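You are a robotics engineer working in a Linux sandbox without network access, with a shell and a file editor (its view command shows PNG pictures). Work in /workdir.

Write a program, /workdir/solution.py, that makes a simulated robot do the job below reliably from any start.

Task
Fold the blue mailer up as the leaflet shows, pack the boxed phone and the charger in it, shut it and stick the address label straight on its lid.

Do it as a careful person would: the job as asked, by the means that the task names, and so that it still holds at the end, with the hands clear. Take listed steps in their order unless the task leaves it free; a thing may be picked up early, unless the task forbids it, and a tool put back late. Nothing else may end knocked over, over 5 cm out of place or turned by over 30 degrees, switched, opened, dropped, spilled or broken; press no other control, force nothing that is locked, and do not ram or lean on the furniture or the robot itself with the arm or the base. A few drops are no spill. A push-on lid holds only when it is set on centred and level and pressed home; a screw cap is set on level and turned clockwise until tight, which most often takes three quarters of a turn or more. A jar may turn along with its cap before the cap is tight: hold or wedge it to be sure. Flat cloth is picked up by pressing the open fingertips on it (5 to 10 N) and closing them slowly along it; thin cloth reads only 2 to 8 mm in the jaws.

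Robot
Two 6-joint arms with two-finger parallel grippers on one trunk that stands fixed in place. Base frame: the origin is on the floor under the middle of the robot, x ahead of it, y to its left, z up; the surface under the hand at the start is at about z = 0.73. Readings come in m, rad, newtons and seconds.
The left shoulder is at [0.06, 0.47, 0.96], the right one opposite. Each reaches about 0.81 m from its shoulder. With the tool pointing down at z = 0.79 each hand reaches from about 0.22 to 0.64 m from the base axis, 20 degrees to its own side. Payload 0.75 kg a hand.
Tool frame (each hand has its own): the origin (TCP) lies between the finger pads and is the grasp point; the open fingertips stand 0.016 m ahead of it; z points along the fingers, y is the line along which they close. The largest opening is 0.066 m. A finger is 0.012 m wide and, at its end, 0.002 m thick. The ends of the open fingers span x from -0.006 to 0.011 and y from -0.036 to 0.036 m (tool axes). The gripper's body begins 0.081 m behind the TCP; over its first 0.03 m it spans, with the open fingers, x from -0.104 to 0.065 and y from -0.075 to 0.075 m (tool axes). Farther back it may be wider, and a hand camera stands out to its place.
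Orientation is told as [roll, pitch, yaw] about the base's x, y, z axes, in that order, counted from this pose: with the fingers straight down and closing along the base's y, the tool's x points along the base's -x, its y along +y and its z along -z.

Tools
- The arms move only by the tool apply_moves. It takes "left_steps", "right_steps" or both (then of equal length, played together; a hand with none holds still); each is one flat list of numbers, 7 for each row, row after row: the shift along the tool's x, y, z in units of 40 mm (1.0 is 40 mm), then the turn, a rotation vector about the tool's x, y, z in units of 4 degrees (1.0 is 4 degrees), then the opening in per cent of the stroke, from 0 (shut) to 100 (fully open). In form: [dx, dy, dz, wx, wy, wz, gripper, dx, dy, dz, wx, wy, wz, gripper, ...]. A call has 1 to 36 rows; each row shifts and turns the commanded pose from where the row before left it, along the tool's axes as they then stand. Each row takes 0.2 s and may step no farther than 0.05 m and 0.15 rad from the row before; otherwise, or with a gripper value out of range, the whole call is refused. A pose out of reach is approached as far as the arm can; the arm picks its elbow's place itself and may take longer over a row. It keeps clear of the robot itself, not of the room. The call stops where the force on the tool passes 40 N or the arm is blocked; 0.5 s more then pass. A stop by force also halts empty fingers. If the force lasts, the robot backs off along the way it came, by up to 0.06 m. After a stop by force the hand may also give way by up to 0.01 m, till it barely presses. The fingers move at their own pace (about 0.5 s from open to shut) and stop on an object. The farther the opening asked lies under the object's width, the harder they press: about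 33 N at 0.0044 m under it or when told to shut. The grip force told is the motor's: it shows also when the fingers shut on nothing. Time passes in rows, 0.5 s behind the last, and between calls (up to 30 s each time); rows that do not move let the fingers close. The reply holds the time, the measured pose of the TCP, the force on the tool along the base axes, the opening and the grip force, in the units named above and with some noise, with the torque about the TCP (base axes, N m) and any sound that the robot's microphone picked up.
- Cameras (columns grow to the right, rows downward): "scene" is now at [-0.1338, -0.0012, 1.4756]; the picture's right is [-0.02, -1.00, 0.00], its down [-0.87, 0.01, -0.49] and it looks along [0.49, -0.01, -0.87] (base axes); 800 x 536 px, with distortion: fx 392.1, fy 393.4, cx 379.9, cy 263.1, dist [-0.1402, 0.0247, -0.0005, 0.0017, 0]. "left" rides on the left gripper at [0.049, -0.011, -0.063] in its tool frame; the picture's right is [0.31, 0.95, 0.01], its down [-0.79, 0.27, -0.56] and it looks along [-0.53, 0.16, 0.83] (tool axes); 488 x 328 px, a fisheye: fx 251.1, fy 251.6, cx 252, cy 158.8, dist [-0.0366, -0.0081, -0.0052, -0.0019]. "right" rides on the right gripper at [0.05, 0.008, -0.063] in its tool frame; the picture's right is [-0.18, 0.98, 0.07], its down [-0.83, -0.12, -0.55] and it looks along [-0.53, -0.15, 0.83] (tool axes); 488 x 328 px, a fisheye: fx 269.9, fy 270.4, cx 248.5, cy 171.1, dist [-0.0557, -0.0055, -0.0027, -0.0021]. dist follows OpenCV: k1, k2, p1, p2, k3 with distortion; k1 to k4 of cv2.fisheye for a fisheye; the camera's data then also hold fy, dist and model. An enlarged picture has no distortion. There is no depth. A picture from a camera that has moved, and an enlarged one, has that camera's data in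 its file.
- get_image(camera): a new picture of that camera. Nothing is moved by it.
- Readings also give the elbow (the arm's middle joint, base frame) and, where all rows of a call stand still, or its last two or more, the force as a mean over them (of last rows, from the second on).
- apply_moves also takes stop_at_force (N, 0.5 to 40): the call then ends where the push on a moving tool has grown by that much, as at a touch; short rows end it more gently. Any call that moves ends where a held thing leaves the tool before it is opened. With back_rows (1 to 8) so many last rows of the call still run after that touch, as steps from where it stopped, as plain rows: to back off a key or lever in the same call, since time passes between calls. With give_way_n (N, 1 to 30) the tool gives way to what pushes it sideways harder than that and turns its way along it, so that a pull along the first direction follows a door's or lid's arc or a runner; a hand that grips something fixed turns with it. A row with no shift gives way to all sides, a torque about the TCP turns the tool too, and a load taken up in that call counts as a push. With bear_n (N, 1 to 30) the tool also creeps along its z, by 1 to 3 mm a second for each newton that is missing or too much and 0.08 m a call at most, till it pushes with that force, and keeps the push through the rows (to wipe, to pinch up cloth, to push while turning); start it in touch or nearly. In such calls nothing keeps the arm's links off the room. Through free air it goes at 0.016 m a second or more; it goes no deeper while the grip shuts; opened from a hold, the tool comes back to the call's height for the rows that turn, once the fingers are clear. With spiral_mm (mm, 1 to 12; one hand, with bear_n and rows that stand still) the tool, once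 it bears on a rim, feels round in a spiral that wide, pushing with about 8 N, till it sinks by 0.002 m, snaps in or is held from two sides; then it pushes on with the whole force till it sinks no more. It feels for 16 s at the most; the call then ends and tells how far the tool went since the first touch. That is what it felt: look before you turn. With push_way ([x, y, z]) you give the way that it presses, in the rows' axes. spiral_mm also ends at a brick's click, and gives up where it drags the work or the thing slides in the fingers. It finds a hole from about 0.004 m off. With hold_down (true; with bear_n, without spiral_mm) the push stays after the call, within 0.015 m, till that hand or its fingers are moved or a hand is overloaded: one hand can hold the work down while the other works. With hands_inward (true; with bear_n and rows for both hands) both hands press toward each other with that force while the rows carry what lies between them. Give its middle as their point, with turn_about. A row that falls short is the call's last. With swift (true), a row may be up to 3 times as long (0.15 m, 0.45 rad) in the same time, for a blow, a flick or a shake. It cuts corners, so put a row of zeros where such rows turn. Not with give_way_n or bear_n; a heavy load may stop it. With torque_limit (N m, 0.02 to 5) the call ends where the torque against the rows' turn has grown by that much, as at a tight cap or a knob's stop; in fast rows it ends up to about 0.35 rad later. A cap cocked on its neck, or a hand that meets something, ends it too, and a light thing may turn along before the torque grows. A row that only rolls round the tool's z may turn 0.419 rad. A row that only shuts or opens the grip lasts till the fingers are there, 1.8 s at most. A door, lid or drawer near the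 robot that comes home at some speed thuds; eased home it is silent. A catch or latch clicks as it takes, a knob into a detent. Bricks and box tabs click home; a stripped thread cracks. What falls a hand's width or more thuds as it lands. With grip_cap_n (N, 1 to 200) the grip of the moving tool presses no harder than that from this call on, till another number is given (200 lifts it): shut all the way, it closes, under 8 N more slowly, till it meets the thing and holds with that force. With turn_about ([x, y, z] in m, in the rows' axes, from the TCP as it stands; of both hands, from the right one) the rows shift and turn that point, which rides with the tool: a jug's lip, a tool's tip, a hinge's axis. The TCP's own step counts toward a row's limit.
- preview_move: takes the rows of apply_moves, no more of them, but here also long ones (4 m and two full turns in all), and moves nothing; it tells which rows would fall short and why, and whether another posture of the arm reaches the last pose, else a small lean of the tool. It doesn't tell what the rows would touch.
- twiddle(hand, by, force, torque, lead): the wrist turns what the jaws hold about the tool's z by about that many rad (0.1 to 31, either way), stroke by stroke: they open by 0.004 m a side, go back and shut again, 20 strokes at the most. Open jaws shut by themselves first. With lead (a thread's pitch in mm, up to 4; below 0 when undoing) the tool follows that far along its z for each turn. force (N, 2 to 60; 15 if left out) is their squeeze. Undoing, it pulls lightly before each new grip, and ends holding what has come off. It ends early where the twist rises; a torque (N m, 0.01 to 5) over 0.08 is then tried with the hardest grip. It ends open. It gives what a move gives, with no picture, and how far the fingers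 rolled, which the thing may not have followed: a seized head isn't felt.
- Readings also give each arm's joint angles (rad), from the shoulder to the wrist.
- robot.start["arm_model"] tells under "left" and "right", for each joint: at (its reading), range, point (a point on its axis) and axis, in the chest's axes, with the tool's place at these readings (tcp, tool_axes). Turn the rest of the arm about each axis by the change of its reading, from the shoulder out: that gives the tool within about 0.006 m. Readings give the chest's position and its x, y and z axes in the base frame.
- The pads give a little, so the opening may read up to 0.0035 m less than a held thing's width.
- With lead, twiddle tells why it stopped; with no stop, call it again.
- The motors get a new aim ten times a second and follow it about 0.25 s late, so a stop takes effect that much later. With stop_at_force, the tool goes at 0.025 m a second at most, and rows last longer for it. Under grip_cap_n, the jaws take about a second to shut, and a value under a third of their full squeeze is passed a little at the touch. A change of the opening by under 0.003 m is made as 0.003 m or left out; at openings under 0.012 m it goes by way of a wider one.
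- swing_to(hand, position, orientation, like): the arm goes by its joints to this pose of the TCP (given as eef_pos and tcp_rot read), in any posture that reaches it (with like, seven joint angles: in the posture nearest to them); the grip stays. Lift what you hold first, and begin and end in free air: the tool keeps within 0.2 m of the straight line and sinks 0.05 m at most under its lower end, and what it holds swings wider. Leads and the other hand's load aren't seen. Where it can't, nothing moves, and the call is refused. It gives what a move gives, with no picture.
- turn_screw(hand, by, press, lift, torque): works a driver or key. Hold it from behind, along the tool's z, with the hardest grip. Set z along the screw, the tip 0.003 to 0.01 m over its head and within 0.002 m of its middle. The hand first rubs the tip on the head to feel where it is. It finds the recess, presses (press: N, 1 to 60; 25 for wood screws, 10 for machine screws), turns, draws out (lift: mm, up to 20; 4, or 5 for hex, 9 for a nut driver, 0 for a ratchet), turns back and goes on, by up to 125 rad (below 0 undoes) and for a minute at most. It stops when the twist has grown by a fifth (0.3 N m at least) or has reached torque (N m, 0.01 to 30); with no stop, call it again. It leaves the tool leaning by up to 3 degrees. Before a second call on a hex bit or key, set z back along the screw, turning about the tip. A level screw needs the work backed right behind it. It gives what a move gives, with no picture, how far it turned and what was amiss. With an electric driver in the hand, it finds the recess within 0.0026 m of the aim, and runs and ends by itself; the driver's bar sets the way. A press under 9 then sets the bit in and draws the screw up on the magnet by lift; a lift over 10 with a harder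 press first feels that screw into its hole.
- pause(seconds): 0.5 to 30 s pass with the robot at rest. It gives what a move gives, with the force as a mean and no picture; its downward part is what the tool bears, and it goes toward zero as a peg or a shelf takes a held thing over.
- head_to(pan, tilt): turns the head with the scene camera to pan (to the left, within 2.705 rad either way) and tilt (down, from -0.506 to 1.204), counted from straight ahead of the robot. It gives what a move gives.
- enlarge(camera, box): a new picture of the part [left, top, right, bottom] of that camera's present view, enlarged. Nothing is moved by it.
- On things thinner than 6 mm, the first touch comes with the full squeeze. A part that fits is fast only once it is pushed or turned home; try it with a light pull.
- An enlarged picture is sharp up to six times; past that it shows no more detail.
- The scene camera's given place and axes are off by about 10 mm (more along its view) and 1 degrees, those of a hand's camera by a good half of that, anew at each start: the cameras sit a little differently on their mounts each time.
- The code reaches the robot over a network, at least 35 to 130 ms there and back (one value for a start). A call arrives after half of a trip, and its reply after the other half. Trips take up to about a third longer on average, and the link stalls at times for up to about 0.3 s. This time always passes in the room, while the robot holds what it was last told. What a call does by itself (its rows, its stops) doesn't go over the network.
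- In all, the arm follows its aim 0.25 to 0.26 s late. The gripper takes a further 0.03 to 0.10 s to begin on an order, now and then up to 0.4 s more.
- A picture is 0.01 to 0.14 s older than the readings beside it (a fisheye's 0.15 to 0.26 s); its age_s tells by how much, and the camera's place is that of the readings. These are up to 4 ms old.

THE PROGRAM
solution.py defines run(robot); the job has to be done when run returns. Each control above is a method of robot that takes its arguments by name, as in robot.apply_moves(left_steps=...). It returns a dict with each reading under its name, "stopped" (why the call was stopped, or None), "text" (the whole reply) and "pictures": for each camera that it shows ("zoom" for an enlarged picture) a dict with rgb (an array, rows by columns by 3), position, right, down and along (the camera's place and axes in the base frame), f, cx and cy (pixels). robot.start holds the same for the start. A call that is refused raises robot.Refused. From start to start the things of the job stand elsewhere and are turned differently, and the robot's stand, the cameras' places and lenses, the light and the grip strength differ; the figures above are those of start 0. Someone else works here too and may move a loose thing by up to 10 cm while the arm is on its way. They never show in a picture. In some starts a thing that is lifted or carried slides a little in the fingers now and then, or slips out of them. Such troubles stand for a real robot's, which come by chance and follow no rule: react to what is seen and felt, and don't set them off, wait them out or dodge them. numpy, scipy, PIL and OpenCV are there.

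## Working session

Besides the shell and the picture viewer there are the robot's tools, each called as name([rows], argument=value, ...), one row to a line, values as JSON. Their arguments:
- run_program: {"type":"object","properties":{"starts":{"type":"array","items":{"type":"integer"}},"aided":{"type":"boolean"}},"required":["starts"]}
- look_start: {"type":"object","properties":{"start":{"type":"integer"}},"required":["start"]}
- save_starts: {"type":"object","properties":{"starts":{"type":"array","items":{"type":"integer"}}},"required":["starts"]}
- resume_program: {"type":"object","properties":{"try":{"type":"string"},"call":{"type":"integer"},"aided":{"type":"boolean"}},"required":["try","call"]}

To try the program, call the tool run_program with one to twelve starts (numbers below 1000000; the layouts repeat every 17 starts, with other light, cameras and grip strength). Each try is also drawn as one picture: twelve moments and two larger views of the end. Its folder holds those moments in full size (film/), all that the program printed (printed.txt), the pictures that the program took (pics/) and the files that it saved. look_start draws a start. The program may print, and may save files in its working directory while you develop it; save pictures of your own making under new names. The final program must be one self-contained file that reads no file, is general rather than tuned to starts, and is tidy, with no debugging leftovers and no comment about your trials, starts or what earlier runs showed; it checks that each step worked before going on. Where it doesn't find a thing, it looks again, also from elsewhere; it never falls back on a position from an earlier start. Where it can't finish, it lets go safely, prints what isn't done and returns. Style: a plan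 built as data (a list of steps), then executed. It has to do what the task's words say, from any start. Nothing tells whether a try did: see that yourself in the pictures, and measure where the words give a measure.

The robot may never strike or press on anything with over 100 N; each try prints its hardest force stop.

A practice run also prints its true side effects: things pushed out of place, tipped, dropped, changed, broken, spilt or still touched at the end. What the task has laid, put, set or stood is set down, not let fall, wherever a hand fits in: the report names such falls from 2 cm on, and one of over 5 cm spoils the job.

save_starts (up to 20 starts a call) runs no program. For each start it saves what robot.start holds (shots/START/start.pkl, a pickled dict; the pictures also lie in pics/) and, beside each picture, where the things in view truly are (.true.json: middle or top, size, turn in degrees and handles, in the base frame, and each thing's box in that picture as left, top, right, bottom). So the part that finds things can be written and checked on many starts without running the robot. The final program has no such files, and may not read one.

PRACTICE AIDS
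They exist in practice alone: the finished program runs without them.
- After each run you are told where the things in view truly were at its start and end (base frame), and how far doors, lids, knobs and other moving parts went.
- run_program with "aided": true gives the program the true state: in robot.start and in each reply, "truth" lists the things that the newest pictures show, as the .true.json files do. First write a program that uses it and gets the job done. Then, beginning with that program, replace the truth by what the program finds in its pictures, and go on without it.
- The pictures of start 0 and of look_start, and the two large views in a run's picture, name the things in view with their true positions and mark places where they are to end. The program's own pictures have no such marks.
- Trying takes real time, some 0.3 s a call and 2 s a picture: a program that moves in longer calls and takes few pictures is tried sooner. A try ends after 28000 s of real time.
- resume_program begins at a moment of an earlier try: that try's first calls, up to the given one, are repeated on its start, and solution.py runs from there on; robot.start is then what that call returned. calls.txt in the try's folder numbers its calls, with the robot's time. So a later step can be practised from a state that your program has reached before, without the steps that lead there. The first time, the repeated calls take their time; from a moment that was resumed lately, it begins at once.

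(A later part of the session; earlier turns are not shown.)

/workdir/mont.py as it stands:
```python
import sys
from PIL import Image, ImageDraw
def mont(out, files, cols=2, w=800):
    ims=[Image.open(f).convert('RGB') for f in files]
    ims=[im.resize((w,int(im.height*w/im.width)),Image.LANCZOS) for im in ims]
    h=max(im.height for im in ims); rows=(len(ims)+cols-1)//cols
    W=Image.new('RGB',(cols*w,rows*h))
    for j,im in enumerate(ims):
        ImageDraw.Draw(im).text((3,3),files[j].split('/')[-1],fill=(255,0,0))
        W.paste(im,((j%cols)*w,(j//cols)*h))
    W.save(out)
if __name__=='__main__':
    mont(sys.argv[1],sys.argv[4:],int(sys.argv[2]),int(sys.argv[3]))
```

```bash
cd /workdir && cat src/b_arms.py src/i_look.py
```

```text
def gravity_load(hand, q):
    T, points, axes = forward(hand, q)
    load = np.zeros(6)
    for mass, centre, n in ((0.8, 0.4 * points[1] + 0.6 * points[2], 2), (0.9, 0.4 * points[2] + 0.6 * points[3], 3),
                            (0.8, points[3] + 0.08 * T[:3, 2], 6)):
        arm = centre - points[:n]
        load[:n] += 9.81 * mass * (arm[:, 0] * axes[:n, 1] - arm[:, 1] * axes[:n, 0])
    return load


class Aim:
    """A true pose of the TCP, and the force (base axes) that the hand is to exert at a point of the tool."""

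    def __init__(self, T, force=(0, 0, 0), at=(0, 0, TIP), opening=None):
        self.T, self.force, self.at, self.opening = T, np.array(force, float), np.array(at, float), opening

    def toward(self, other, s, change):
        mixed = attitude(self.T) + s * change
        R = rotv([*mixed[:2], 0]) @ rot_z(mixed[2]) @ DOWN
        point = (1 - s) * apply(self.T, other.at) + s * apply(other.T, other.at)
        opening = self.opening if other.opening is None else (1 - s) * self.opening + s * other.opening
        return Aim(pose(R, point - R @ other.at), (1 - s) * self.force + s * other.force, other.at, opening)


def turn_between(hand, A, B):
    """The change of attitude that leads from pose A to pose B within the range of the wrist."""
    change = attitude(B) - attitude(A)
    roll = SIDE[hand] * (inverse(hand, B)[5] - inverse(hand, A)[5])
    change[2] = roll + wrap(change[2] - roll)
    return change


class Arm:
    """What is known of one arm: its command, the errors of its encoders and camera, and its lag."""

    LAG = np.array([[0.7, -3, 0, -1.2], [-1, -9.3, 3.2, -1.4], [-2.2, -5.5, 2.3, -1],
                    [-0.8, -3.5, 6, -1.2], [-1, -5.5, -2, -2], [1, -4, 0, 0]]) / 1000
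    LAG_SPREAD = np.array([[1, 1.5, 0.01, 0.01], [3, 4, 0.6, 0.5], [3, 3, 0.8, 0.6],
                           [1.5, 2, 3, 1], [1.5, 2, 3, 1], [1.5, 2, 0.01, 0.01]]) / 1000

    STIFFNESS = np.array([160.0, 190.0, 400.0, 64.0, 128.0, 20.0])

    def __init__(self, hand):
        self.hand = hand
        self.strain = np.zeros(6)
        self.offsets = np.zeros(6)
        self.mount = np.zeros(6)
        self.way = np.zeros(6)
        self.lag = self.LAG.copy()
        self.lags_seen = []
        self.opening = STROKE
        self.command = self.goal = self.q = None
        self.adrift = True

    def lag_terms(self, q, way):
        load = gravity_load(self.hand, q)
        return np.column_stack([np.ones(6), way, load, way * np.abs(load - 0.8 * self.strain * self.STIFFNESS)])

    def learn_lag(self, reply):
        q = inverse(self.hand, read_pose(reply, self.hand))
        asked = inverse(self.hand, self.command)
        if q[4] < 0.3:
            return
        self.lags_seen.append((self.lag_terms(self.q, self.way), q - asked))
        terms, seen = (np.array(x) for x in zip(*self.lags_seen))
        for j in range(6):
            weight = (np.abs(terms[:, j, 1]) > 0.99) / 0.003
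            A = np.vstack([terms[:, j] * weight[:, None], np.diag(1 / self.LAG_SPREAD[j])])
            b = np.concatenate([seen[:, j] * weight, self.LAG[j] / self.LAG_SPREAD[j]])
            self.lag[j] = np.linalg.lstsq(A, b, rcond=None)[0]

    def reaches(self, T):
        q = inverse(self.hand, T) - self.offsets
        return ((LIMITS[:, 0] < q) & (q < LIMITS[:, 1])).all()

    def command_for(self, goal):
        """Advance to this aim and give the pose that has to be commanded for it."""
        q = inverse(self.hand, goal.T)
        _, points, axes = forward(self.hand, q)
        strain = (np.cross(apply(goal.T, goal.at) - points, goal.force) * axes).sum(1) / self.STIFFNESS
        self.way = np.clip(self.way + (q + strain - self.q - self.strain) / 0.002, -1, 1)
        self.q, self.goal, self.strain = q, goal, strain
        return forward(self.hand, q + strain - self.offsets - (self.lag_terms(q, self.way) * self.lag).sum(1))[0]


class Body:
    """Moves the hands along true poses and takes pictures with true camera poses."""

    def __init__(self, robot):
        self.robot = robot
        self.reply = robot.start
        self.arms = {hand: Arm(hand) for hand in HANDS}
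        self.head_error = np.zeros(6)
        self.gains = {camera: np.ones(3) for camera in ("scene", *HANDS)}
        self.clicks = 0

    def call(self, name, **arguments):
        try:
            self.reply = getattr(self.robot, name)(**arguments)
        except self.robot.Refused as refusal:
            for hand in HANDS:
                self.resync(hand)
            raise Trouble(str(refusal)) from refusal
        self.clicks += "click" in (self.reply.get("heard") or "")
        return self.reply

    def joints(self, hand):
        coarse = read_joints(self.reply, hand)
        fine = inverse(hand, read_pose(self.reply, hand))
        return fine if np.abs(fine - coarse).max() < 0.01 else coarse

    def where(self, hand):
        return forward(hand, self.joints(hand) + self.arms[hand].offsets)[0]

    def resync(self, hand):
        """Take up a hand's state after a stop; its command is known only roughly until its next swing."""
        arm = self.arms[hand]
        arm.q, arm.way, arm.strain = self.joints(hand) + arm.offsets, np.zeros(6), np.zeros(6)
        arm.command, arm.adrift = arm.command_for(Aim(self.where(hand))), True

    def swing(self, hand, T):
        arm = self.arms[hand]
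        arm.q = self.joints(hand) + arm.offsets
        arm.command, arm.adrift = arm.command_for(Aim(T)), False
        self.call("swing_to", hand=hand, position=arm.command[:3, 3].tolist(), like=np.insert(arm.q, 2, 0).tolist(),
                  orientation=Rotation.from_matrix(arm.command[:3, :3] @ DOWN).as_euler("xyz").tolist())

    def waypoints(self, paths, step, rest):
        """The aims of all moving hands for each row."""
        starts = [Aim(a.goal.T, a.goal.force, opening=a.opening) for a in map(self.arms.get, paths)]
        for i in range(max(map(len, paths.values())) + rest):
            ends = [path[min(i, len(path) - 1)] for path in paths.values()]
            turns = [turn_between(hand, A.T, B.T) for hand, A, B in zip(paths, starts, ends)]
            n = 1 + int(max(max(np.linalg.norm(apply(B.T, B.at) - apply(A.T, B.at)) / step,
                                np.linalg.norm(change) / min(0.135, 0.03 + 8 * step),
                                np.linalg.norm(B.force - A.force) / 6) for A, B, change in zip(starts, ends, turns)))
            paces = np.array([0.5] + [1] * (n - 1) + [0.5, 0.2] if n > 1 and step > 0.01 else [1] * n)
            for s in np.cumsum(paces) / paces.sum():
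                aims = [A.toward(B, s, change) for A, B, change in zip(starts, ends, turns)]
                yield aims
            starts = aims

    def move(self, paths, step=0.03, grip=None, rest=0, carrying=False, **options):
        """Follow the aims of one or both hands."""
        arms = [self.arms[hand] for hand in paths]
        for hand, opening in (grip or {}).items():
            self.arms[hand].opening = opening
        todo = list(self.waypoints(paths, step, rest))
        for aims in todo:
            for hand, aim in zip(paths, aims):
                if not self.arms[hand].reaches(aim.T):
                    raise Trouble(f"the {hand} hand can't reach {np.round(aim.T[:3, 3], 3)}")
        while todo:
            rows, counts = {arm.hand + "_steps": [] for arm in arms}, []
            for count, aims in enumerate(todo, 1):
                old = [arm.command for arm in arms]
                new = [arm.command_for(aim) for arm, aim in zip(arms, aims)]
                parts = 1 + int(max(max(np.linalg.norm(B[:3, 3] - A[:3, 3]) / 0.049,
                                        np.linalg.norm(logv(A[:3, :3].T @ B[:3, :3])) / 0.149)
                                    for A, B in zip(old, new)))
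                for arm, aim, A, B in zip(arms, aims, old, new):
                    arm.opening = np.clip(aim.opening, 0, STROKE)
                    for part in range(1, parts + 1):
                        D = inv(arm.command) @ blend(A, B, part / parts)
                        arm.command = blend(A, B, part / parts)
                        rows[arm.hand + "_steps"] += [*D[:3, 3] / 0.04, *np.degrees(logv(D[:3, :3])) / 4,
                                                      100 * arm.opening / STROKE]
                counts += [count] * parts
                if len(counts) > 33:
                    break
            reply = self.call("apply_moves", **rows, **options)
            stopped = reply["stopped"] or "a hand fell short of its aim" * ("out of reach" in reply["text"])
            if stopped:
                for hand in HANDS:
                    self.resync(hand)
                if carrying or "held thing left" not in stopped:
                    raise Trouble(stopped.split(";")[0])
                row = re.search(r"row (\d+)", stopped)
                counts = counts[:int(row[1])] if row else counts
            todo = todo[counts[-1]:]

    def look(self, camera, box=None):
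        if box is None:
            view = View(self.robot.get_image(camera=camera)["pictures"][camera])
        else:
            view = View(self.robot.enlarge(camera=camera, box=[int(v) for v in box])["pictures"]["zoom"])
        view.rgb *= self.gains[camera]
        view.camera, view.told = camera, view.T
        if camera in HANDS:
            view.q, view.told = self.joints(camera), inv(read_pose(self.reply, camera)) @ view.T
        view.T = self.camera_pose(view)
        view.hidden = cover(view, [part for hand in HANDS if camera == "scene"
                                   for part in arm_parts(hand, self.where(hand), self.reply[hand + "_grip_width"])])
        return view

    def camera_pose(self, view):
        if view.camera == "scene":
            return view.told @ twist(self.head_error)
        arm = self.arms[view.camera]
        return forward(view.camera, view.q + arm.offsets)[0] @ view.told @ twist(arm.mount)


class Looker(Packer):
    """Finds the things in the pictures and checks what the hands have done."""

    VIEWPOINTS = [(50, 150, 170, 0, 10, 180), (70, 150, 115, 0, 25, 180), (20, 170, 110, 90, 5, 140),
                  (40, 140, 130, 180, 25, 100), (80, 150, 105, 0, 0, 80), (40, 150, 120, 180, 25, 30),
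                  (0, 140, 110, 30, 30, 90), (0, 130, 120, 100, 15, 200)]

    def __init__(self, body):
        super().__init__(body)
        self.wide = self.other_blue = self.clutter = self.seen = self.label_when_shut = None

    def aside(self, hand):
        return Aim(pose(DOWN, (0.26, 0.42 * SIDE[hand], 0.99)))

    def zoom(self, middle, half):
        pixel = self.wide.project(middle)
        half = np.array([1, 0.67]) * half * self.wide.f[0] / np.linalg.norm(middle - self.wide.T[:3, 3])
        pixel = np.clip(pixel, half, self.wide.size - half)
        return self.body.look("scene", [*pixel - half, *pixel + half])

    def sight_blank(self):
        """The flat blank's rough pose, and the head's picture of it with the rim that shows there."""
        for pan, tilt in ((0, 0.95), (0.25, 0.85), (-0.25, 0.85)):
            self.body.call("head_to", pan=pan, tilt=tilt)
            self.wide = self.body.look("scene")
            blank, share = find_blank(self.wide, 0.73)
            if share > 0.5:
                balance(self.body, self.wide, blank)
                view = self.zoom(apply(blank, mm(60, 0, 0)), 0.29)
                edges = match_blank(view, blank)
                if edges:
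                    return blank, (view, edges)
        raise Trouble("the flat mailer isn't in sight")

    def survey(self):
        """Find the blank, and calibrate the arms and cameras on pictures of it."""
        body = self.body
        for hand in HANDS:
            body.swing(hand, self.aside(hand).T)
        blank, first = self.sight_blank()
        blank, sightings = calibrate(body, [first], blank)
        middle = flat_pose(np.clip(blank[0, 3], 0.3, 0.36), np.clip(blank[1, 3], -0.05, 0.05), blank[2, 3], 0)
        for *tip, azimuth, tilt, spin in self.VIEWPOINTS:
            axes = lean(azimuth, tilt, spin)
            self.play({hand: [self.at(hand, tip, axes, 66, frame=middle)] for hand in HANDS}, rest=2)
            for hand in HANDS:
                body.arms[hand].learn_lag(body.reply)
                view = body.look(hand)
                balance(body, view, blank)
                sightings.append((view, match_blank(view, blank)))
        self.play({hand: [self.aside(hand)] for hand in HANDS})
        view = self.zoom(apply(blank, mm(60, 0, 0)), 0.29)
        blank, sightings = calibrate(body, sightings + [(view, match_blank(view, blank))], blank)
        cameras = [view.camera for view, _ in sightings]
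        if cameras.count("scene") < 2 or min(map(cameras.count, HANDS)) < 5:
            raise Trouble("the pictures of the flat mailer don't agree")
        self.box, self.seen, self.wide.T = blank, mailer_state(blank, self.angles), body.camera_pose(self.wide)
        card = cv2.dilate(Shape(self.seen, blank[2, 3], self.wide).silhouette(), disc(3))
        self.other_blue = cv2.dilate(np.uint8(blue_mask(self.wide.rgb, 0.15) & (card == 0)), disc(2))

    def tracker(self):
        pixels = self.wide.project(apply(self.box, card_points(self.angles)))
        view = self.zoom(self.wide.on_plane((pixels.min(0) + pixels.max(0)) / 2, self.box[2, 3])[0], 0.27)
        grid = np.stack(np.meshgrid(*(np.arange(0.5, size, 2) for size in view.size)), -1)
        other_blue = sample(self.other_blue, self.wide.project(apply(view.T, view.rays(grid))).reshape(grid.shape))
        other_blue = (cv2.resize(other_blue, tuple(view.size)) > 0) | cover(view, [self.things[PHONE].points()])
        contents = apply(self.box, cuboid((-35, 35), (-70, 70), (10, 62)))
        return Tracker(view, self.box[2, 3], view.hidden | cover(view, [PLATFORM_EDGE, contents]), other_blue)

    def known_angles(self, changed):
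        """The tuck flap stays flat till it is folded, and a locked side wall keeps the walls and its ears square."""
        known = {"flap": 0} if self.angles["flap"] == 0 else {}
        for hand in HANDS:
            if self.angles[hand + " inner"] == 180 and hand + " inner" not in changed:
                known.update(dict.fromkeys(("front", "back", hand + " front ear", hand + " back ear"), 90))
        return known

    def see(self, *changed):
        """Find the mailer's pose and the angles of its creases anew."""
        known = self.known_angles(changed)
        self.angles.update(known)
        for attempt in range(3):
            if attempt == 2:
                for hand in set(HANDS) - self.grips.keys():
                    self.go(hand, self.aside(hand))
            tracker, expected = self.tracker(), mailer_state(self.box, self.angles)
            state = tracker.fit(self.seen, expected, changed, known)
            self.box = flat_pose(*state[:2] / 1000, self.box[2, 3], np.radians(state[2]))
            if np.hypot(*(state - expected)[:2]) < 25 and tracker.misfit(state) < 0.035 + 0.02 * attempt:
                self.angles.update(zip(CREASES, state[3:]), **known)
                self.angles.update({hand + " inner": 180 for hand in HANDS if self.angles[hand + " outer"] > 82})
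                self.seen = mailer_state(self.box, self.angles)
                return
        raise Trouble("the mailer doesn't look as it should")

    def recognise_near(self, view, name, thing, least=0.6):
        foot = flat_pose(*thing.T[:2, 3], self.box[2, 3], yaw_of(thing.T))
        return recognise(view, name, foot, (0.012, 0.012), 10, least)

    def locate(self, name):
        """Look for a thing beside the mailer: from the head, and failing that from the hand."""
        hand, table = "right" if name == LABEL else "left", pose(p=self.box[2, 3] * EZ)
        area = table @ pose(p=(0.44, 0.27 * SIDE[hand], 0))
        self.go(hand, self.aside(hand))
        thing = recognise(self.zoom(area[:3, 3], 0.33), name, area, (0.25, 0.3), 90, 0.4)
        thing = thing and self.recognise_near(self.zoom(thing.T[:3, 3], 0.12), name, thing)
        for (x, tilt), y in product(((350, 0), (550, 22)), range(130, 531, 80)):
            if not thing:
                axes = lean(180, tilt, 90)
                self.go(hand, self.at(hand, (x, y, 0) - 190 * axes[:, 2], axes, 66, frame=table), rest=2)
                area = table @ pose(p=mm(x, (y - 30) * SIDE[hand], 0))
                thing = recognise(self.body.look(hand), name, area, (0.11, 0.08), 90)
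        if not thing:
            raise Trouble(f"the {name} isn't in sight")
        self.things[name] = thing

    def find_clutter(self):
        """Points on the table's left part where other things show, and in the gaps between them."""
        view = self.zoom(np.array([0.44, 0.3, self.box[2, 3]]), 0.33)
        xs, ys = np.arange(0.25, 0.66, 0.002), np.arange(0.25, 0.56, 0.002)
        grid = np.stack(np.meshgrid(xs, ys, self.box[2, 3]), -1)[:, :, 0]
        pixels = view.project(grid)
        shades = np.log(sample(cv2.GaussianBlur(view.rgb, (0, 0), 1), pixels) + 10)
        edges = cv2.morphologyEx(shades, cv2.MORPH_GRADIENT, disc(1)).max(2) > 0.11
        known = view.hidden | cover(view, [PLATFORM_EDGE, self.things[PHONE].points(), self.things[CHARGER].points(),
                                           apply(self.box, 1.05 * card_points(self.angles))])
        edges = edges & view.inside(pixels) & (sample(np.uint8(known), pixels) == 0)
        parts = ndimage.label(cv2.dilate(np.uint8(edges), disc(4)))[0] * edges
        edges = cv2.dilate(np.uint8(edges & (np.bincount(parts.ravel())[parts] > 40)), np.ones((25, 1)), anchor=(0, 24))
        edges = cv2.morphologyEx(np.pad(edges, 60), cv2.MORPH_CLOSE, np.ones((1, 61)))[60:-60, 60:-60]
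        return grid[::3, ::3][edges[::3, ::3] > 0]

    def close_in(self, hand, name, far, near):
        """Bring the hand up to a thing and find it anew, as someone may have moved it meanwhile."""
        before = self.things[name]
        self.go(hand, far, near, rest=2, grip={hand: far.opening})
        view = self.zoom(before.T[:3, 3], 0.12) if name == LABEL else self.body.look(hand)
        thing = self.recognise_near(view, name, before, least=0.45)
        if thing:
            self.things[name] = thing
        else:
            self.go(hand, far)
            self.locate(name)
            if np.abs(self.things[name].points() - before.points()).max() > 0.006:
                raise Trouble(f"the {name} has been moved")
            self.go(hand, far, near)
        return self.things[name]

    def shows(self, name, foot, reach, turn_range):
        """A thing's pose against the expected one, if the head sees it there, though maybe partly hidden."""
        view = self.zoom(apply(foot, LOOKS[name].height * EZ), 0.12)
        thing = recognise(view, name, foot, reach, turn_range, {CHARGER: 0.56, PHONE: 0.42, LABEL: 0.28}[name])
        return thing and thing._replace(T=inv(foot) @ thing.T)

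    def slipped(self, level):
        """How far (mm) to the left of the mailer's middle the held phone hangs."""
        phone = self.shows(PHONE, self.box @ flat_pose(0, 0, level / 1000, np.pi / 2), (0.04, 0.015), 9)
        return 1000 * phone.T[0, 3] if phone else 0

    def packed(self, name, level):
        return bool(self.shows(name, self.box @ flat_pose(0, 0, level / 1000, np.pi / 2), (0.05, 0.02), 90))

    def tucked(self):
        """The front wall's cut edge shows all along only with the flap behind it."""
        tracker = self.tracker()
        rim = apply(self.box, cuboid(range(-56, -47), [*range(-55, -14, 4), *range(15, 56, 4)], (60,)))
        shows = lookup(tracker.to_cut, tracker.view.project(rim)).reshape(9, -1).min(0) < 3
        if shows.mean() > 0.6 and self.angles["lid"] > 62:
            return True
        self.angles.update(flap=68)
        self.see("lid")
        return False

    def straightened(self, frame, azimuth):
        """Where to aim for the label to lie in this frame: it may sit askew in the fingers, and turns as it lands."""
        held = self.body.where("right") @ inv(self.on_label(np.eye(4), azimuth, 0).T)
        pinch, droop = mm(-30, -19, 0), turn(turn(EZ, 40)[:, 1], 8)
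        label = self.shows(LABEL, held @ pose(droop, pinch - droop @ (pinch + FEEDER_HEIGHT * EZ)), (0.02, 0.02), 24)
        if label:
            return frame @ inv(flat_pose(*label.T[:2, 3], 0, yaw_of(label.T) + np.radians(1.8)))
        if self.recognise_near(self.zoom(self.things[LABEL].T[:3, 3], 0.12), LABEL, self.things[LABEL]):
            raise Trouble("the label is still on its feeder")
        return frame

    def label_on_lid(self):
        return self.shows(LABEL, self.box @ self.LABEL_PLACE @ pose(p=-FEEDER_HEIGHT * EZ), (0.015, 0.04), 15)

    def labelled(self):
        label = self.label_on_lid()
        return bool(label) and abs(yaw_of(label.T)) < np.radians(8)

    def stays_shut(self):
        """A lid that rises would carry the label away from where it showed under the pressing hand."""
        before, now = self.label_when_shut, self.label_on_lid()
        return bool(before and now) and abs(now.T[0, 3] - before.T[0, 3]) < 0.0015
```

```bash
cd /workdir && cmp solution.py <(cat src/*.py) && echo same; ls runs/111_start141/pics | grep png | tail -42 | tr '\n' ' '; echo; sed -n 325,436p runs/111_start141/calls.txt | awk '{printf "%s:%s ", $1, substr($4,1,3)}'; echo; cat build.sh; cat exp/all.py; cat exp/truth.py
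```

```text
same
360_zoom.png 369_zoom.png 376_zoom.png 392_zoom.png 398_left.png 404_zoom.png 411_zoom.png 412_zoom.png 414_left.png 427_zoom.png 428_zoom.png 433_zoom.png 446_zoom.png 453_zoom.png 461_zoom.png 468_zoom.png 475_zoom.png 490_zoom.png 515_zoom.png 516_zoom.png 523_zoom.png 524_zoom.png 531_zoom.png 532_zoom.png 536_zoom.png 542_zoom.png 562_zoom.png 563_zoom.png 571_zoom.png 572_zoom.png 582_zoom.png 583_zoom.png 592_zoom.png 593_zoom.png 602_zoom.png 603_zoom.png 613_zoom.png 614_zoom.png 623_zoom.png 624_zoom.png 633_zoom.png 634_zoom.png 
325:app 326:app 327:enl 328:app 329:app 330:app 331:app 332:app 333:app 334:app 335:app 336:app 337:app 338:app 339:app 340:app 341:app 342:app 343:enl 344:app 345:app 346:app 347:app 348:get 349:app 350:app 351:app 352:app 353:app 354:enl 355:app 356:app 357:app 358:app 359:app 360:app 361:enl 362:enl 363:app 364:get 365:app 366:app 367:app 368:app 369:app 370:app 371:app 372:app 373:app 374:app 375:app 376:enl 377:enl 378:app 379:app 380:app 381:app 382:enl 383:app 384:app 385:app 386:app 387:app 388:app 389:app 390:app 391:app 392:pau 393:app 394:enl 395:app 396:app 397:app 398:pau 399:app 400:app 401:enl 402:app 403:app 404:app 405:pau 406:app 407:app 408:enl 409:app 410:app 411:app 412:pau 413:app 414:app 415:enl 416:app 417:app 418:app 419:pau 420:app 421:app 422:enl 423:app 424:swi 425:app 426:app 427:app 428:app 429:app 430:app 431:app 432:pau 433:app 434:app 435:swi 436:enl 
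#!/bin/bash
cd /workdir; cat src/*.py exp/dev.py "$@" > solution.py; python3 -m py_compile solution.py
def main(robot):
    job=Job(Body(robot)); job.prepare(PREPARATION[0]); save(job,'cal'); print('CAL call',robot.n,job.box[:3,3]*1000,np.degrees(yaw_of(job.box)))
    job.prepare(PREPARATION[1]); steps(job)
def hands_now(job): return {h:(job.body.where(h),job.body.reply[h+'_grip_width']) for h in HANDS}
def true_thing(job,name):
    t=job.body.robot.truth[name]; s=np.array(t['size'])
    if name==LABEL: return Block(flat_pose(*t['centre'][:2],job.box[2,3]+FEEDER_HEIGHT,np.radians(t['yaw']+90)),mm(76,56,0))
    return Block(flat_pose(*t['centre'][:2],job.box[2,3]+s[2],np.radians(t['yaw'])),s)
def _tracker(job,_f=Looker.tracker):
    t=_f(job); fit=t.fit
    def f(before,expected,changed,known):
        x=fit(before,expected,changed,known); r=job.body.robot; B,A=true_state(job); a=dict(zip(CREASES,x[3:]))
        dump(dict(view=small(t.view),box=job.box,angles=dict(job.angles),before=before,names=changed,B=B,A=A,hands=hands_now(job),unknown=np.packbits(t.card==0)),'see_%03d.pkl'%r.n)
        print('#%d SEE t%d m%.3f box(%.0f %.0f y%.1f)'%(r.n,job.body.reply['t'],t.misfit(x),*x[:3]),'' if B is None else 'err(%s %.1f)'%(ints(x[:2]-1000*B[:2,3]),x[2]-np.degrees(yaw_of(B))),
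              ' '.join('%s%.0f'%(SHORT[n],a[n])+('/%.0f'%A[n] if n in A else '') for i,n in enumerate(CREASES) if n in changed or abs(x[3+i]-before[3+i])>3 or abs(a[n]-A.get(n,a[n]))>4),'|',changes(r))
        return x
    t.fit=f; return t
Looker.tracker=_tracker
_rec=recognise; _fo=find_outline; _fi=fit_outline; LAST={}
def find_outline(*a): r=_fo(*a); LAST['s']=r[1]; return r
def fit_outline(*a): r=_fi(*a); LAST['f']=r; return r
def recognise(view,name,*a):
    b=_rec(view,name,*a); r=LAST['robot']; T,sz,sh=LAST['f']; t=r.truth.get(name)
    dump(dict(view=small(view),name=name,args=a,truth=t),'rec_%03d.pkl'%r.n)
    print('#%d REC'%r.n,name[:5],view.camera,'yes' if b else 'NO','s%.2f sh%.2f'%(LAST['s'],sh),ints(T[:2,3]*1000),'y%.1f'%np.degrees(yaw_of(T)),
          'err(%s %.1f)'%(ints((T[:2,3]-t['centre'][:2])*1000),np.degrees(wrap(2*(yaw_of(T)-np.radians(t['yaw']+90*(name==LABEL))))/2)) if t else '','|',changes(r))
    return b
_init=Spy.__init__
def _i(s,robot): _init(s,robot); LAST['robot']=s
Spy.__init__=_i
```

```bash
cd /workdir && cat src/a_base.py
```

```text
"""Fold the blue mailer, pack the boxed phone and the charger in it, shut it and stick the label on its lid.

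Poses are 4 x 4 matrices in metres. Places on the mailer are written in millimetres and degrees in its own frame:
the origin is under the middle of its floor, X points to the lid, Y to the left and Z up.
"""
import copy
import re
from collections import namedtuple
from contextlib import suppress
from itertools import product

import cv2
import numpy as np
from scipy import ndimage
from scipy.optimize import least_squares
from scipy.spatial.transform import Rotation

HANDS = ("left", "right")
SIDE = {"left": 1.0, "right": -1.0}
OTHER = {"left": "right", "right": "left"}
DOWN = np.diag([-1.0, 1.0, -1.0])
EX, EY, EZ = np.eye(3)
TIP = 0.016
STROKE = 0.066


class Trouble(Exception):
    """A step can't go on as planned."""


# Geometry

def mm(*values):
    return np.array(values, float) / 1000


def unit(v):
    v = np.asarray(v, float)
    return v / np.linalg.norm(v)


def wrap(angle):
    return (angle + np.pi) % (2 * np.pi) - np.pi


def rotv(v):
    return cv2.Rodrigues(np.asarray(v, float))[0]


def turn(axis, degrees):
    return rotv(unit(axis) * np.radians(degrees))


def logv(R):
    return Rotation.from_matrix(R).as_rotvec()


def pose(R=np.eye(3), p=(0, 0, 0)):
    T = np.eye(4)
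    T[:3, :3], T[:3, 3] = R, p
    return T


def inv(T):
    return pose(T[:3, :3].T, -T[:3, :3].T @ T[:3, 3])


def apply(T, points):
    return np.asarray(points, float) @ T[:3, :3].T + T[:3, 3]


def twist(x):
    return pose(rotv(x[3:6]), x[:3])


def blend(A, B, s):
    return pose(A[:3, :3] @ rotv(s * logv(A[:3, :3].T @ B[:3, :3])), A[:3, 3] + s * (B[:3, 3] - A[:3, 3]))


def about(axis, angle):
    """The rotation about a unit axis, for one angle (rad) or an array of them."""
    K, angle = np.cross(np.eye(3), axis), np.asarray(angle)[..., None, None]
    return np.eye(3) + np.sin(angle) * K + (1 - np.cos(angle)) * (K @ K)


def rot_y(angle):
    return about(EY, angle)


def rot_z(angle):
    return about(EZ, angle)


def flat_pose(x, y, z, yaw):
    return pose(rot_z(yaw), (x, y, z))


def yaw_of(T):
    return np.arctan2(T[1, 0], T[0, 0])


def lean(azimuth, tilt, spin):
    """Tool axes of a hand that leans by tilt toward azimuth; spin is where its camera's side points when upright."""
    a = np.radians(azimuth)
    return turn((-np.sin(a), np.cos(a), 0), tilt) @ turn(EZ, spin + 180) @ DOWN


def tilted(back, out, spin):
    return lean(np.degrees(np.arctan2(out, back)), np.hypot(back, out), spin)


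def attitude(T):
    """The hand's lean, as a level rotation vector, and its spin."""
    axis = np.cross(-EZ, T[:3, 2])
    tilt = axis / (np.linalg.norm(axis) + 1e-12) * np.arccos(np.clip(-T[2, 2], -1, 1))
    return np.array([*tilt[:2], yaw_of(rotv(-tilt) @ T[:3, :3] @ DOWN)])


def span(start, end, step):
    """Evenly spaced values from start to end, no farther apart than step."""
    return np.linspace(start, end, 2 + int(abs(end - start) / step))


# The arms

UPPER = np.array([0.0596, 0.0, 0.3])
FORE, HAND_LENGTH = 0.3, 0.1997
LIMITS = np.array([[-3.05, 3.05], [-1.81, 1.22], [0.3, 3.1], [-3.05, 3.05], [0.2, 2.19], [-3.05, 3.05]])


def shoulder(hand):
    return np.array([0.06, 0.47 * SIDE[hand], 0.96])


def forward(hand, q):
    """Pose of the TCP, and each joint's point and axis."""
    s = SIDE[hand]
    R1 = rot_z(-s * q[0])
    R2 = R1 @ rot_y(q[1])
    R3 = R2 @ rot_y(q[2])
    R4 = R3 @ rot_z(-s * q[3])
    R5 = R4 @ rot_y(q[4])
    R6 = R5 @ rot_z(-s * q[5])
    base = shoulder(hand)
    elbow = base + R2 @ UPPER
    wrist = elbow + R3[:, 2] * FORE
    points = np.array([base, base, elbow, wrist, wrist, wrist])
    axes = np.array([-s * EZ, R1[:, 1], R1[:, 1], -s * R3[:, 2], R4[:, 1], -s * R5[:, 2]])
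    return pose(R6, wrist + R6[:, 2] * HAND_LENGTH), points, axes


def inverse(hand, T):
    """Joint angles for one or many TCP poses; a pose out of reach gives a straight elbow."""
    s = SIDE[hand]
    x, y, z = np.moveaxis(T[..., :3, 3] - T[..., :3, 2] * HAND_LENGTH - shoulder(hand), -1, 0)
    a, bend = np.linalg.norm(UPPER), np.arctan2(UPPER[0], UPPER[2])
    d = np.clip(np.sqrt(x * x + y * y + z * z), 0.02, a + FORE - 1e-6)
    azimuth = np.arctan2(y, x)
    q1 = np.arctan2(np.hypot(x, y), z) - np.arccos((a * a + d * d - FORE ** 2) / (2 * a * d)) - bend
    q2 = np.pi - np.arccos((a * a + FORE ** 2 - d * d) / (2 * a * FORE)) + bend
    M = rot_y(-q1 - q2) @ rot_z(-azimuth) @ T[..., :3, :3]
    return np.stack([-s * azimuth, q1, q2, -s * np.arctan2(M[..., 1, 2], M[..., 0, 2]),
                     np.arccos(np.clip(M[..., 2, 2], -1, 1)), -s * np.arctan2(M[..., 2, 1], -M[..., 2, 0])], -1)


def joint_room(hand, poses):
    """About how far (mm) these poses keep from the arm's full stretch, a straight wrist and the joints' ends."""
    q = inverse(hand, np.array(poses))
    return [140 * (1.17 - q[:, 1].max()), 70 * (q[:, 2].min() - 0.5), 140 * (q[:, 4].min() - 0.26),
            140 * (3.0 - np.abs(q[:, 3::2]).max())]


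def read_pose(reply, hand):
    return pose(Rotation.from_euler("xyz", reply[hand + "_tcp_rot"]).as_matrix() @ DOWN, reply[hand + "_eef_pos"])


def read_joints(reply, hand):
    return np.delete(reply[hand + "_joint angles"], 2)


def cuboid(xs, ys, zs):
    return mm(*product(xs, ys, zs))


def hand_parts(hand, opening):
    """The corners of the fingers, rail, cameras and motor, in the tool's frame."""
    y = 500 * opening
    finger = np.stack([cuboid((-28, 28), (y, y + 22), (-44,)), cuboid((-4, 8), (y, y + 2), (16,))], 1).reshape(8, 3)
    root = cuboid((-28, 28), (y, y + 22), (-81, -44))
    return np.array([finger, finger * [1, -1, 1], root, root * [1, -1, 1], cuboid((-24, 24), (-75, 75), (-105, -81)),
                     cuboid((38, 70), (-30 * SIDE[hand], 0), (-86, -58)), cuboid((-104, -35), (-22, 22), (-125, -85)),
                     cuboid((-33, 33), (-35, 35), (-220, -81))])


def arm_parts(hand, T, opening):
    """Convex solids that enclose an arm and its hand."""
    joints = forward(hand, inverse(hand, T))[1]
    chain = [joints[0], joints[2], joints[3], apply(T, mm(0, 0, -150))]
    ball = np.vstack([cuboid(*[(-36, 36)] * 3), 0.06 * np.eye(3), -0.06 * np.eye(3)])
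    return [*apply(T, hand_parts(hand, opening)), *(np.vstack([a + ball, b + ball]) for a, b in zip(chain, chain[1:]))]


def wireframe(parts, count=9):
    """Points along the edges of solids that are given by their eight corners."""
    a, b = np.array([(i, i | bit) for i in range(8) for bit in (1, 2, 4) if not i & bit]).T
    return np.linspace(parts[..., a, :], parts[..., b, :], count).reshape(-1, 3)
```

```bash
cd /workdir && P=runs/111_start141/pics; python3 mont.py /tmp/m141.png 4 400 $P/335_zoom.png $P/351_zoom.png $P/360_zoom.png $P/369_zoom.png $P/376_zoom.png $P/392_zoom.png $P/427_zoom.png $P/433_zoom.png $P/446_zoom.png $P/453_zoom.png $P/461_zoom.png $P/468_zoom.png $P/475_zoom.png $P/490_zoom.png $P/515_zoom.png $P/523_zoom.png; cat exp/dev.py
```

```text
import pickle, sys, os, traceback, time
np.set_printoptions(suppress=True, linewidth=220, precision=1)
LONG={'front':'front wall','back':'back wall','lid':'lid','flap':'tuck flap'}; SHORT={'front':'F','back':'B','lid':'L','flap':'T'}
for _s in HANDS:
    for _a,_b,_c in (('front ear','front ear','fe'),('back ear','back ear','be'),('outer','outer wall','o'),('top','wall top','t'),('inner','inner wall','i'),('wing','lid wing','w')):
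        LONG[_s+' '+_a]=_s+' '+_b; SHORT[_s+' '+_a]=_s[0]+_c
class Spy:
    def __init__(s,robot): s.r=robot; s.start=robot.start; s.Refused=robot.Refused; s.n=0; s.truth={}; s.fresh={}; s.shown={}; s.note(robot.start)
    def note(s,r):
        for t in r.get('truth') or []: s.truth[t['name']]=t; s.fresh[t['name']]=t
        f=s.fresh; m=f.get('blue mailer'); P='blue mailer '
        if m and r.get('truth'):
            X=rot_z(np.radians(m['yaw']+90))[:,0]
            for par,ch,sg in (('back wall','back ear',1),('front wall','front ear',-1),('lid','lid wing',1)):
                for h in HANDS:
                    c=f.get(P+h+' '+ch)
                    if c and P+par not in f and (par!='lid' or P+'back wall' in f):
                        a=np.array(c['axis'])*SIDE[h]; a=np.degrees(np.arctan2(sg*a[2],a@X)); a=(a+90)%360-90
                        f[P+par]={'now':a-(f[P+'back wall']['now'] if par=='lid' else 0)}
    def __getattr__(s,name):
        def f(**k):
            s.n+=1
            if name not in('get_image','enlarge'): s.fresh={}
            r=getattr(s.r,name)(**k); s.note(r)
            if r.get('stopped'): print('   STOP',s.n,r['stopped'][:160])
            for line in r['text'].split('\n'):
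                key=line.split(':')[0]
                if name not in('get_image','enlarge') and not key.startswith(('left_','right_','left joints','right joints','chest','head pan','stopped','stops so')) and key!='t': print('   TEXT',s.n,line[:200])
            return r
        return f
def true_angles(spy): return {n:spy.fresh['blue mailer '+l]['now'] for n,l in LONG.items() if 'blue mailer '+l in spy.fresh}
def true_state(job):
    f=job.body.robot.fresh; P=[]; A=true_angles(job.body.robot); B=None
    for h in HANDS:
        t=A.pop(h+' top',None); i=A.pop(h+' inner',None)
        if t is not None and i is not None: A[h+' inner']=t+i
    for n in ('front','back','left outer','right outer'):
        t=f.get('blue mailer '+LONG[n])
        if t and 'pivot' in t: P.append((PANELS[n][1],t['pivot']))
    m=f.get('blue mailer')
    if m: P.append((np.zeros(3),m['centre']))
    if m or len(P)>1:
        yaw=np.radians(m['yaw']+90) if m else yaw_of(job.box); a,b=map(np.array,zip(*P))
        x=least_squares(lambda x:np.r_[(apply(flat_pose(x[0],x[1],0,x[2]),a)-b)[:,:2].ravel(),(x[2]-yaw)*(0.057 if m else 1e-4)],[0.3,0,yaw]).x
        B=flat_pose(x[0],x[1],job.box[2,3],x[2])
    return B,A
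def changes(spy):
    out=''
    for n,a in true_angles(spy).items():
        if abs(a-spy.shown.get(n,0))>=1.5: spy.shown[n]=a; out+=' %s%.0f'%(SHORT[n],a+.01)
    for n,k in (('blue mailer','box'),(PHONE,'ph'),(CHARGER,'ch'),(LABEL,'lab'),('label feeder','feed')):
        m=spy.fresh.get(n)
        if m:
            v=np.array([*np.array(m['centre'])*1000,m['yaw']+90*(k in('box','lab')),m['tilt']])
            if np.abs(v-spy.shown.get(k,0)).max()>=2: spy.shown[k]=v; out+=' %s(%.0f %.0f %.0f y%.0f t%.0f)'%(k,*v)
    return out
FINE=set(); EYES=[]; SHOW=set(); FOCUS=[20,0,50,200]
def ints(v): return ' '.join('%d'%round(x) for x in v)
def _trace(self,paths,step=30,_play=Hands.play,**o):
    f=sys._getframe(1)
    while f.f_code.co_name=='go': f=f.f_back
    if f.f_code.co_name in FINE and len(paths)==1:
        (h,path),=paths.items()
        for a in path: _trace(self,{h:[a]},step,**o)
        return
    try:
        _play(self,paths,step,**o)
        if f.f_code.co_name=='_trace' or f.f_code.co_name in SHOW: self.zoom(apply(self.box,mm(*FOCUS[:3])),FOCUS[3]/1000); [self.body.look(h) for h in EYES]
    finally:
        b=self.body; B=self.box if self.box is not None else np.eye(4); s=''
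        for h in paths:
            a=paths[h][-1]; p=apply(inv(B)@b.where(h),a.at)*1000
            if f.f_code.co_name!='park': s+=' %s[%s] e[%s] F[%s] g%.1f'%(h[0].upper(),ints(p),ints(p-apply(inv(B)@a.T,a.at)*1000),ints(np.array(b.reply[h+'_force'])@B[:3,:3]),b.reply[h+'_grip_width']*1000)
        print('#%d %s%s |%s'%(b.robot.n,f.f_code.co_name,s,changes(b.robot)))
class _P(pickle.Pickler):
    def persistent_id(s,o):
        if isinstance(o,type) and globals().get(o.__name__) is o and o.__module__==Spy.__module__: return o.__name__
class _U(pickle.Unpickler):
    def persistent_load(s,n): return globals()[n]
def dump(o,path):
    with open(path,'wb') as f: _P(f).dump(o)
def load(path): return _U(open(path,'rb')).load()
def small(v): v=copy.copy(v); v.rgb=v.rgb.astype(np.uint8); return v
def save(job,name):
    r=job.body.robot; job.body.robot=None; rep=job.body.reply; job.body.reply={k:v for k,v in rep.items() if k!='pictures'}
    w=job.wide; job.wide=copy.copy(w); job.wide.rgb=None
    dump((job,r.n,r.truth,r.shown),'ck_%s.pkl'%name); job.body.robot=r; job.wide=w; job.body.reply=rep
def resume(spy,path):
    job,spy.n,spy.truth,spy.shown=load('/workdir/runs/'+path); job.body.robot=spy; return job
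STEPS=[(s,st[i+1:]) for st in PLAN for i,s in enumerate(st)]
def steps(job,first=0,last=99):
    for k,(s,rest) in list(enumerate(STEPS))[first:last+1]:
        save(job,k); print('STEP',k,s.name,'call',job.body.robot.n,'t',round(job.body.reply['t'])); job.carry_out(s,rest)
    save(job,k+1); print('END',k+1,'call',job.body.robot.n,'t',round(job.body.reply['t']))
def run(robot):
    sys.stdout=open('out.txt','w',buffering=1); Hands.play=_trace
    try: main(Spy(robot))
    except Exception: traceback.print_exc(file=sys.stdout)
def dbg(job,*a):
    if type(job) is Job and type(job.body.robot) is Spy: print('   ',*a)
def state(job,tag=''):
    if type(job) is not Job or type(job.body.robot) is not Spy: return
    job.body.look('scene'); job.body.look('left'); job.body.look('right'); job.zoom(apply(job.box,mm(*FOCUS[:3])),FOCUS[3]/1000)
    print('   ',tag,' '.join('%s%.0f'%(SHORT[n],a) for n,a in true_angles(job.body.robot).items()))
```

View /tmp/m141.png

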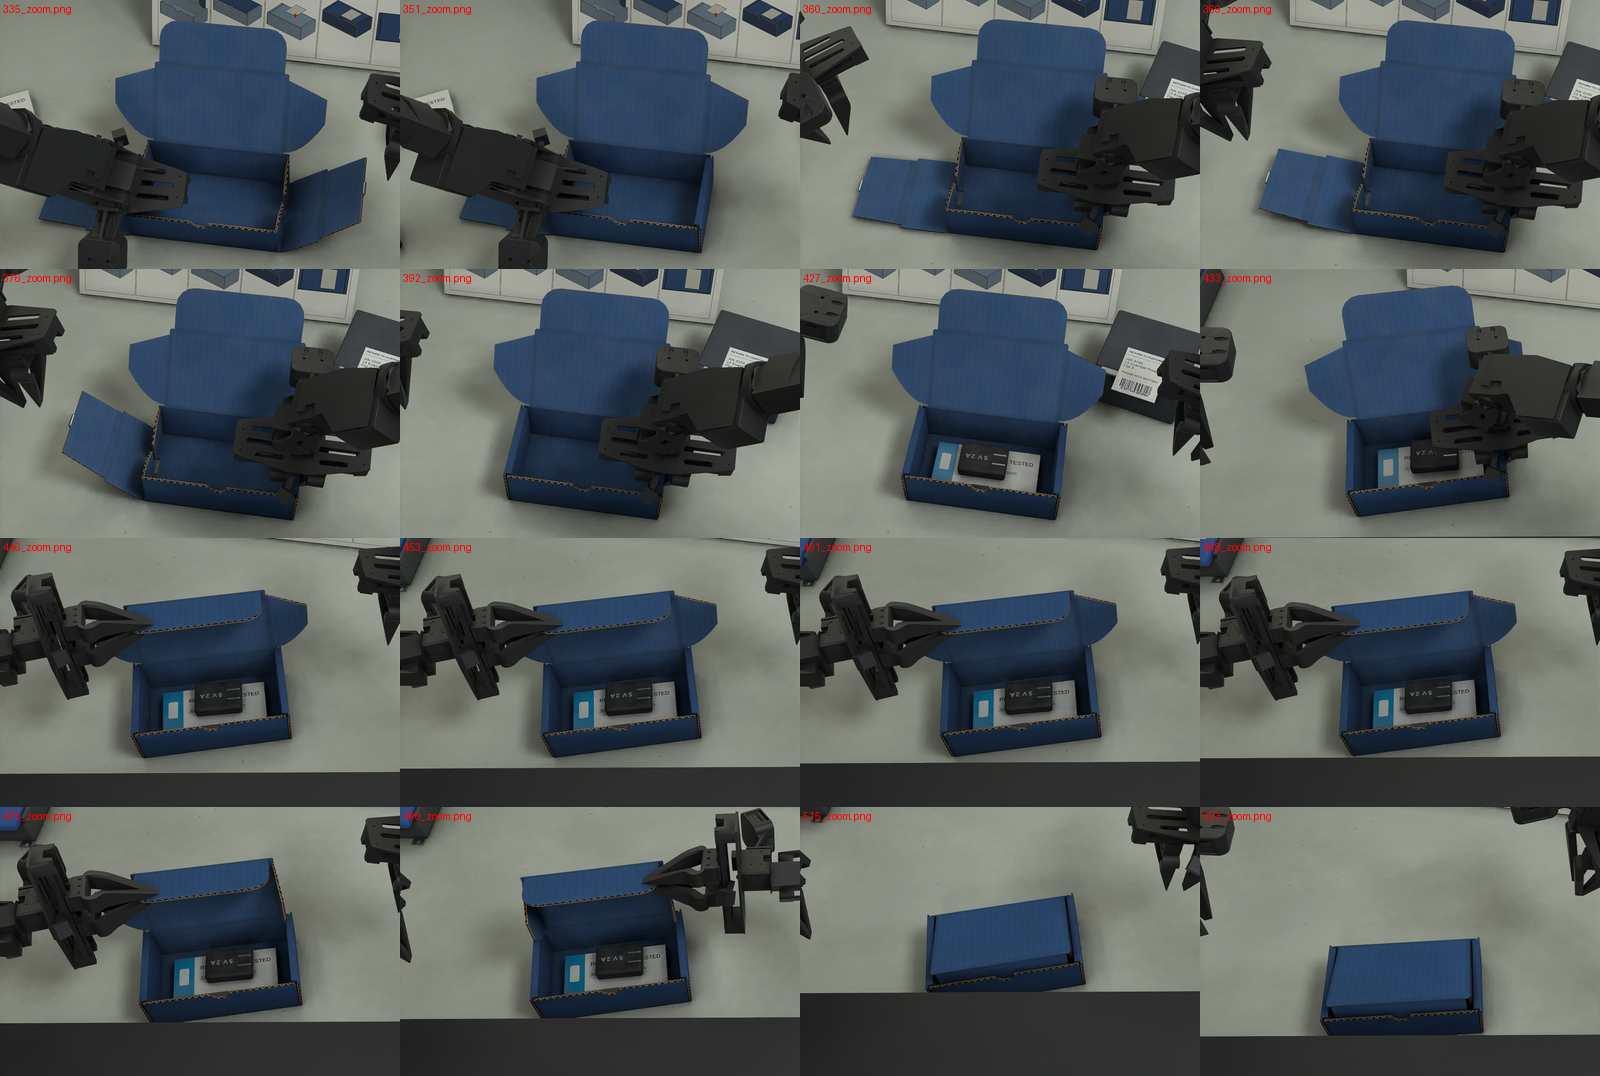

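```bash
cd /workdir && ./build.sh exp/truth.py exp/all.py && cat log.sh brief.sh
```

```text
#!/bin/bash
# log.sh RUN from to : trace lines between calls
cd /workdir; awk -v a=$2 -v b=$3 '/^#/{n=substr($1,2)+0} n>=a&&n<=b' runs/$1/out.txt | grep -v "^#[0-9]* park |$" | cut -c1-${4:-170}
#!/bin/bash
# brief.sh RUN : troubles, repeats, stops
cd /workdir; for d in runs/$1*; do echo "== $d"; awk '/^STEP/{s=$2} /SEE/{n[s]++; m=substr($4,2)+0; if(m>0.025) print "  ["s"] "$0} !/^#/&&!/^STEP/&&!/heard: click/&&!/^CAL/{print "  ["s"] "$0} /REC.* NO/{print "  ["s"] "$0}' $d/out.txt | cut -c1-${2:-190}; done
```

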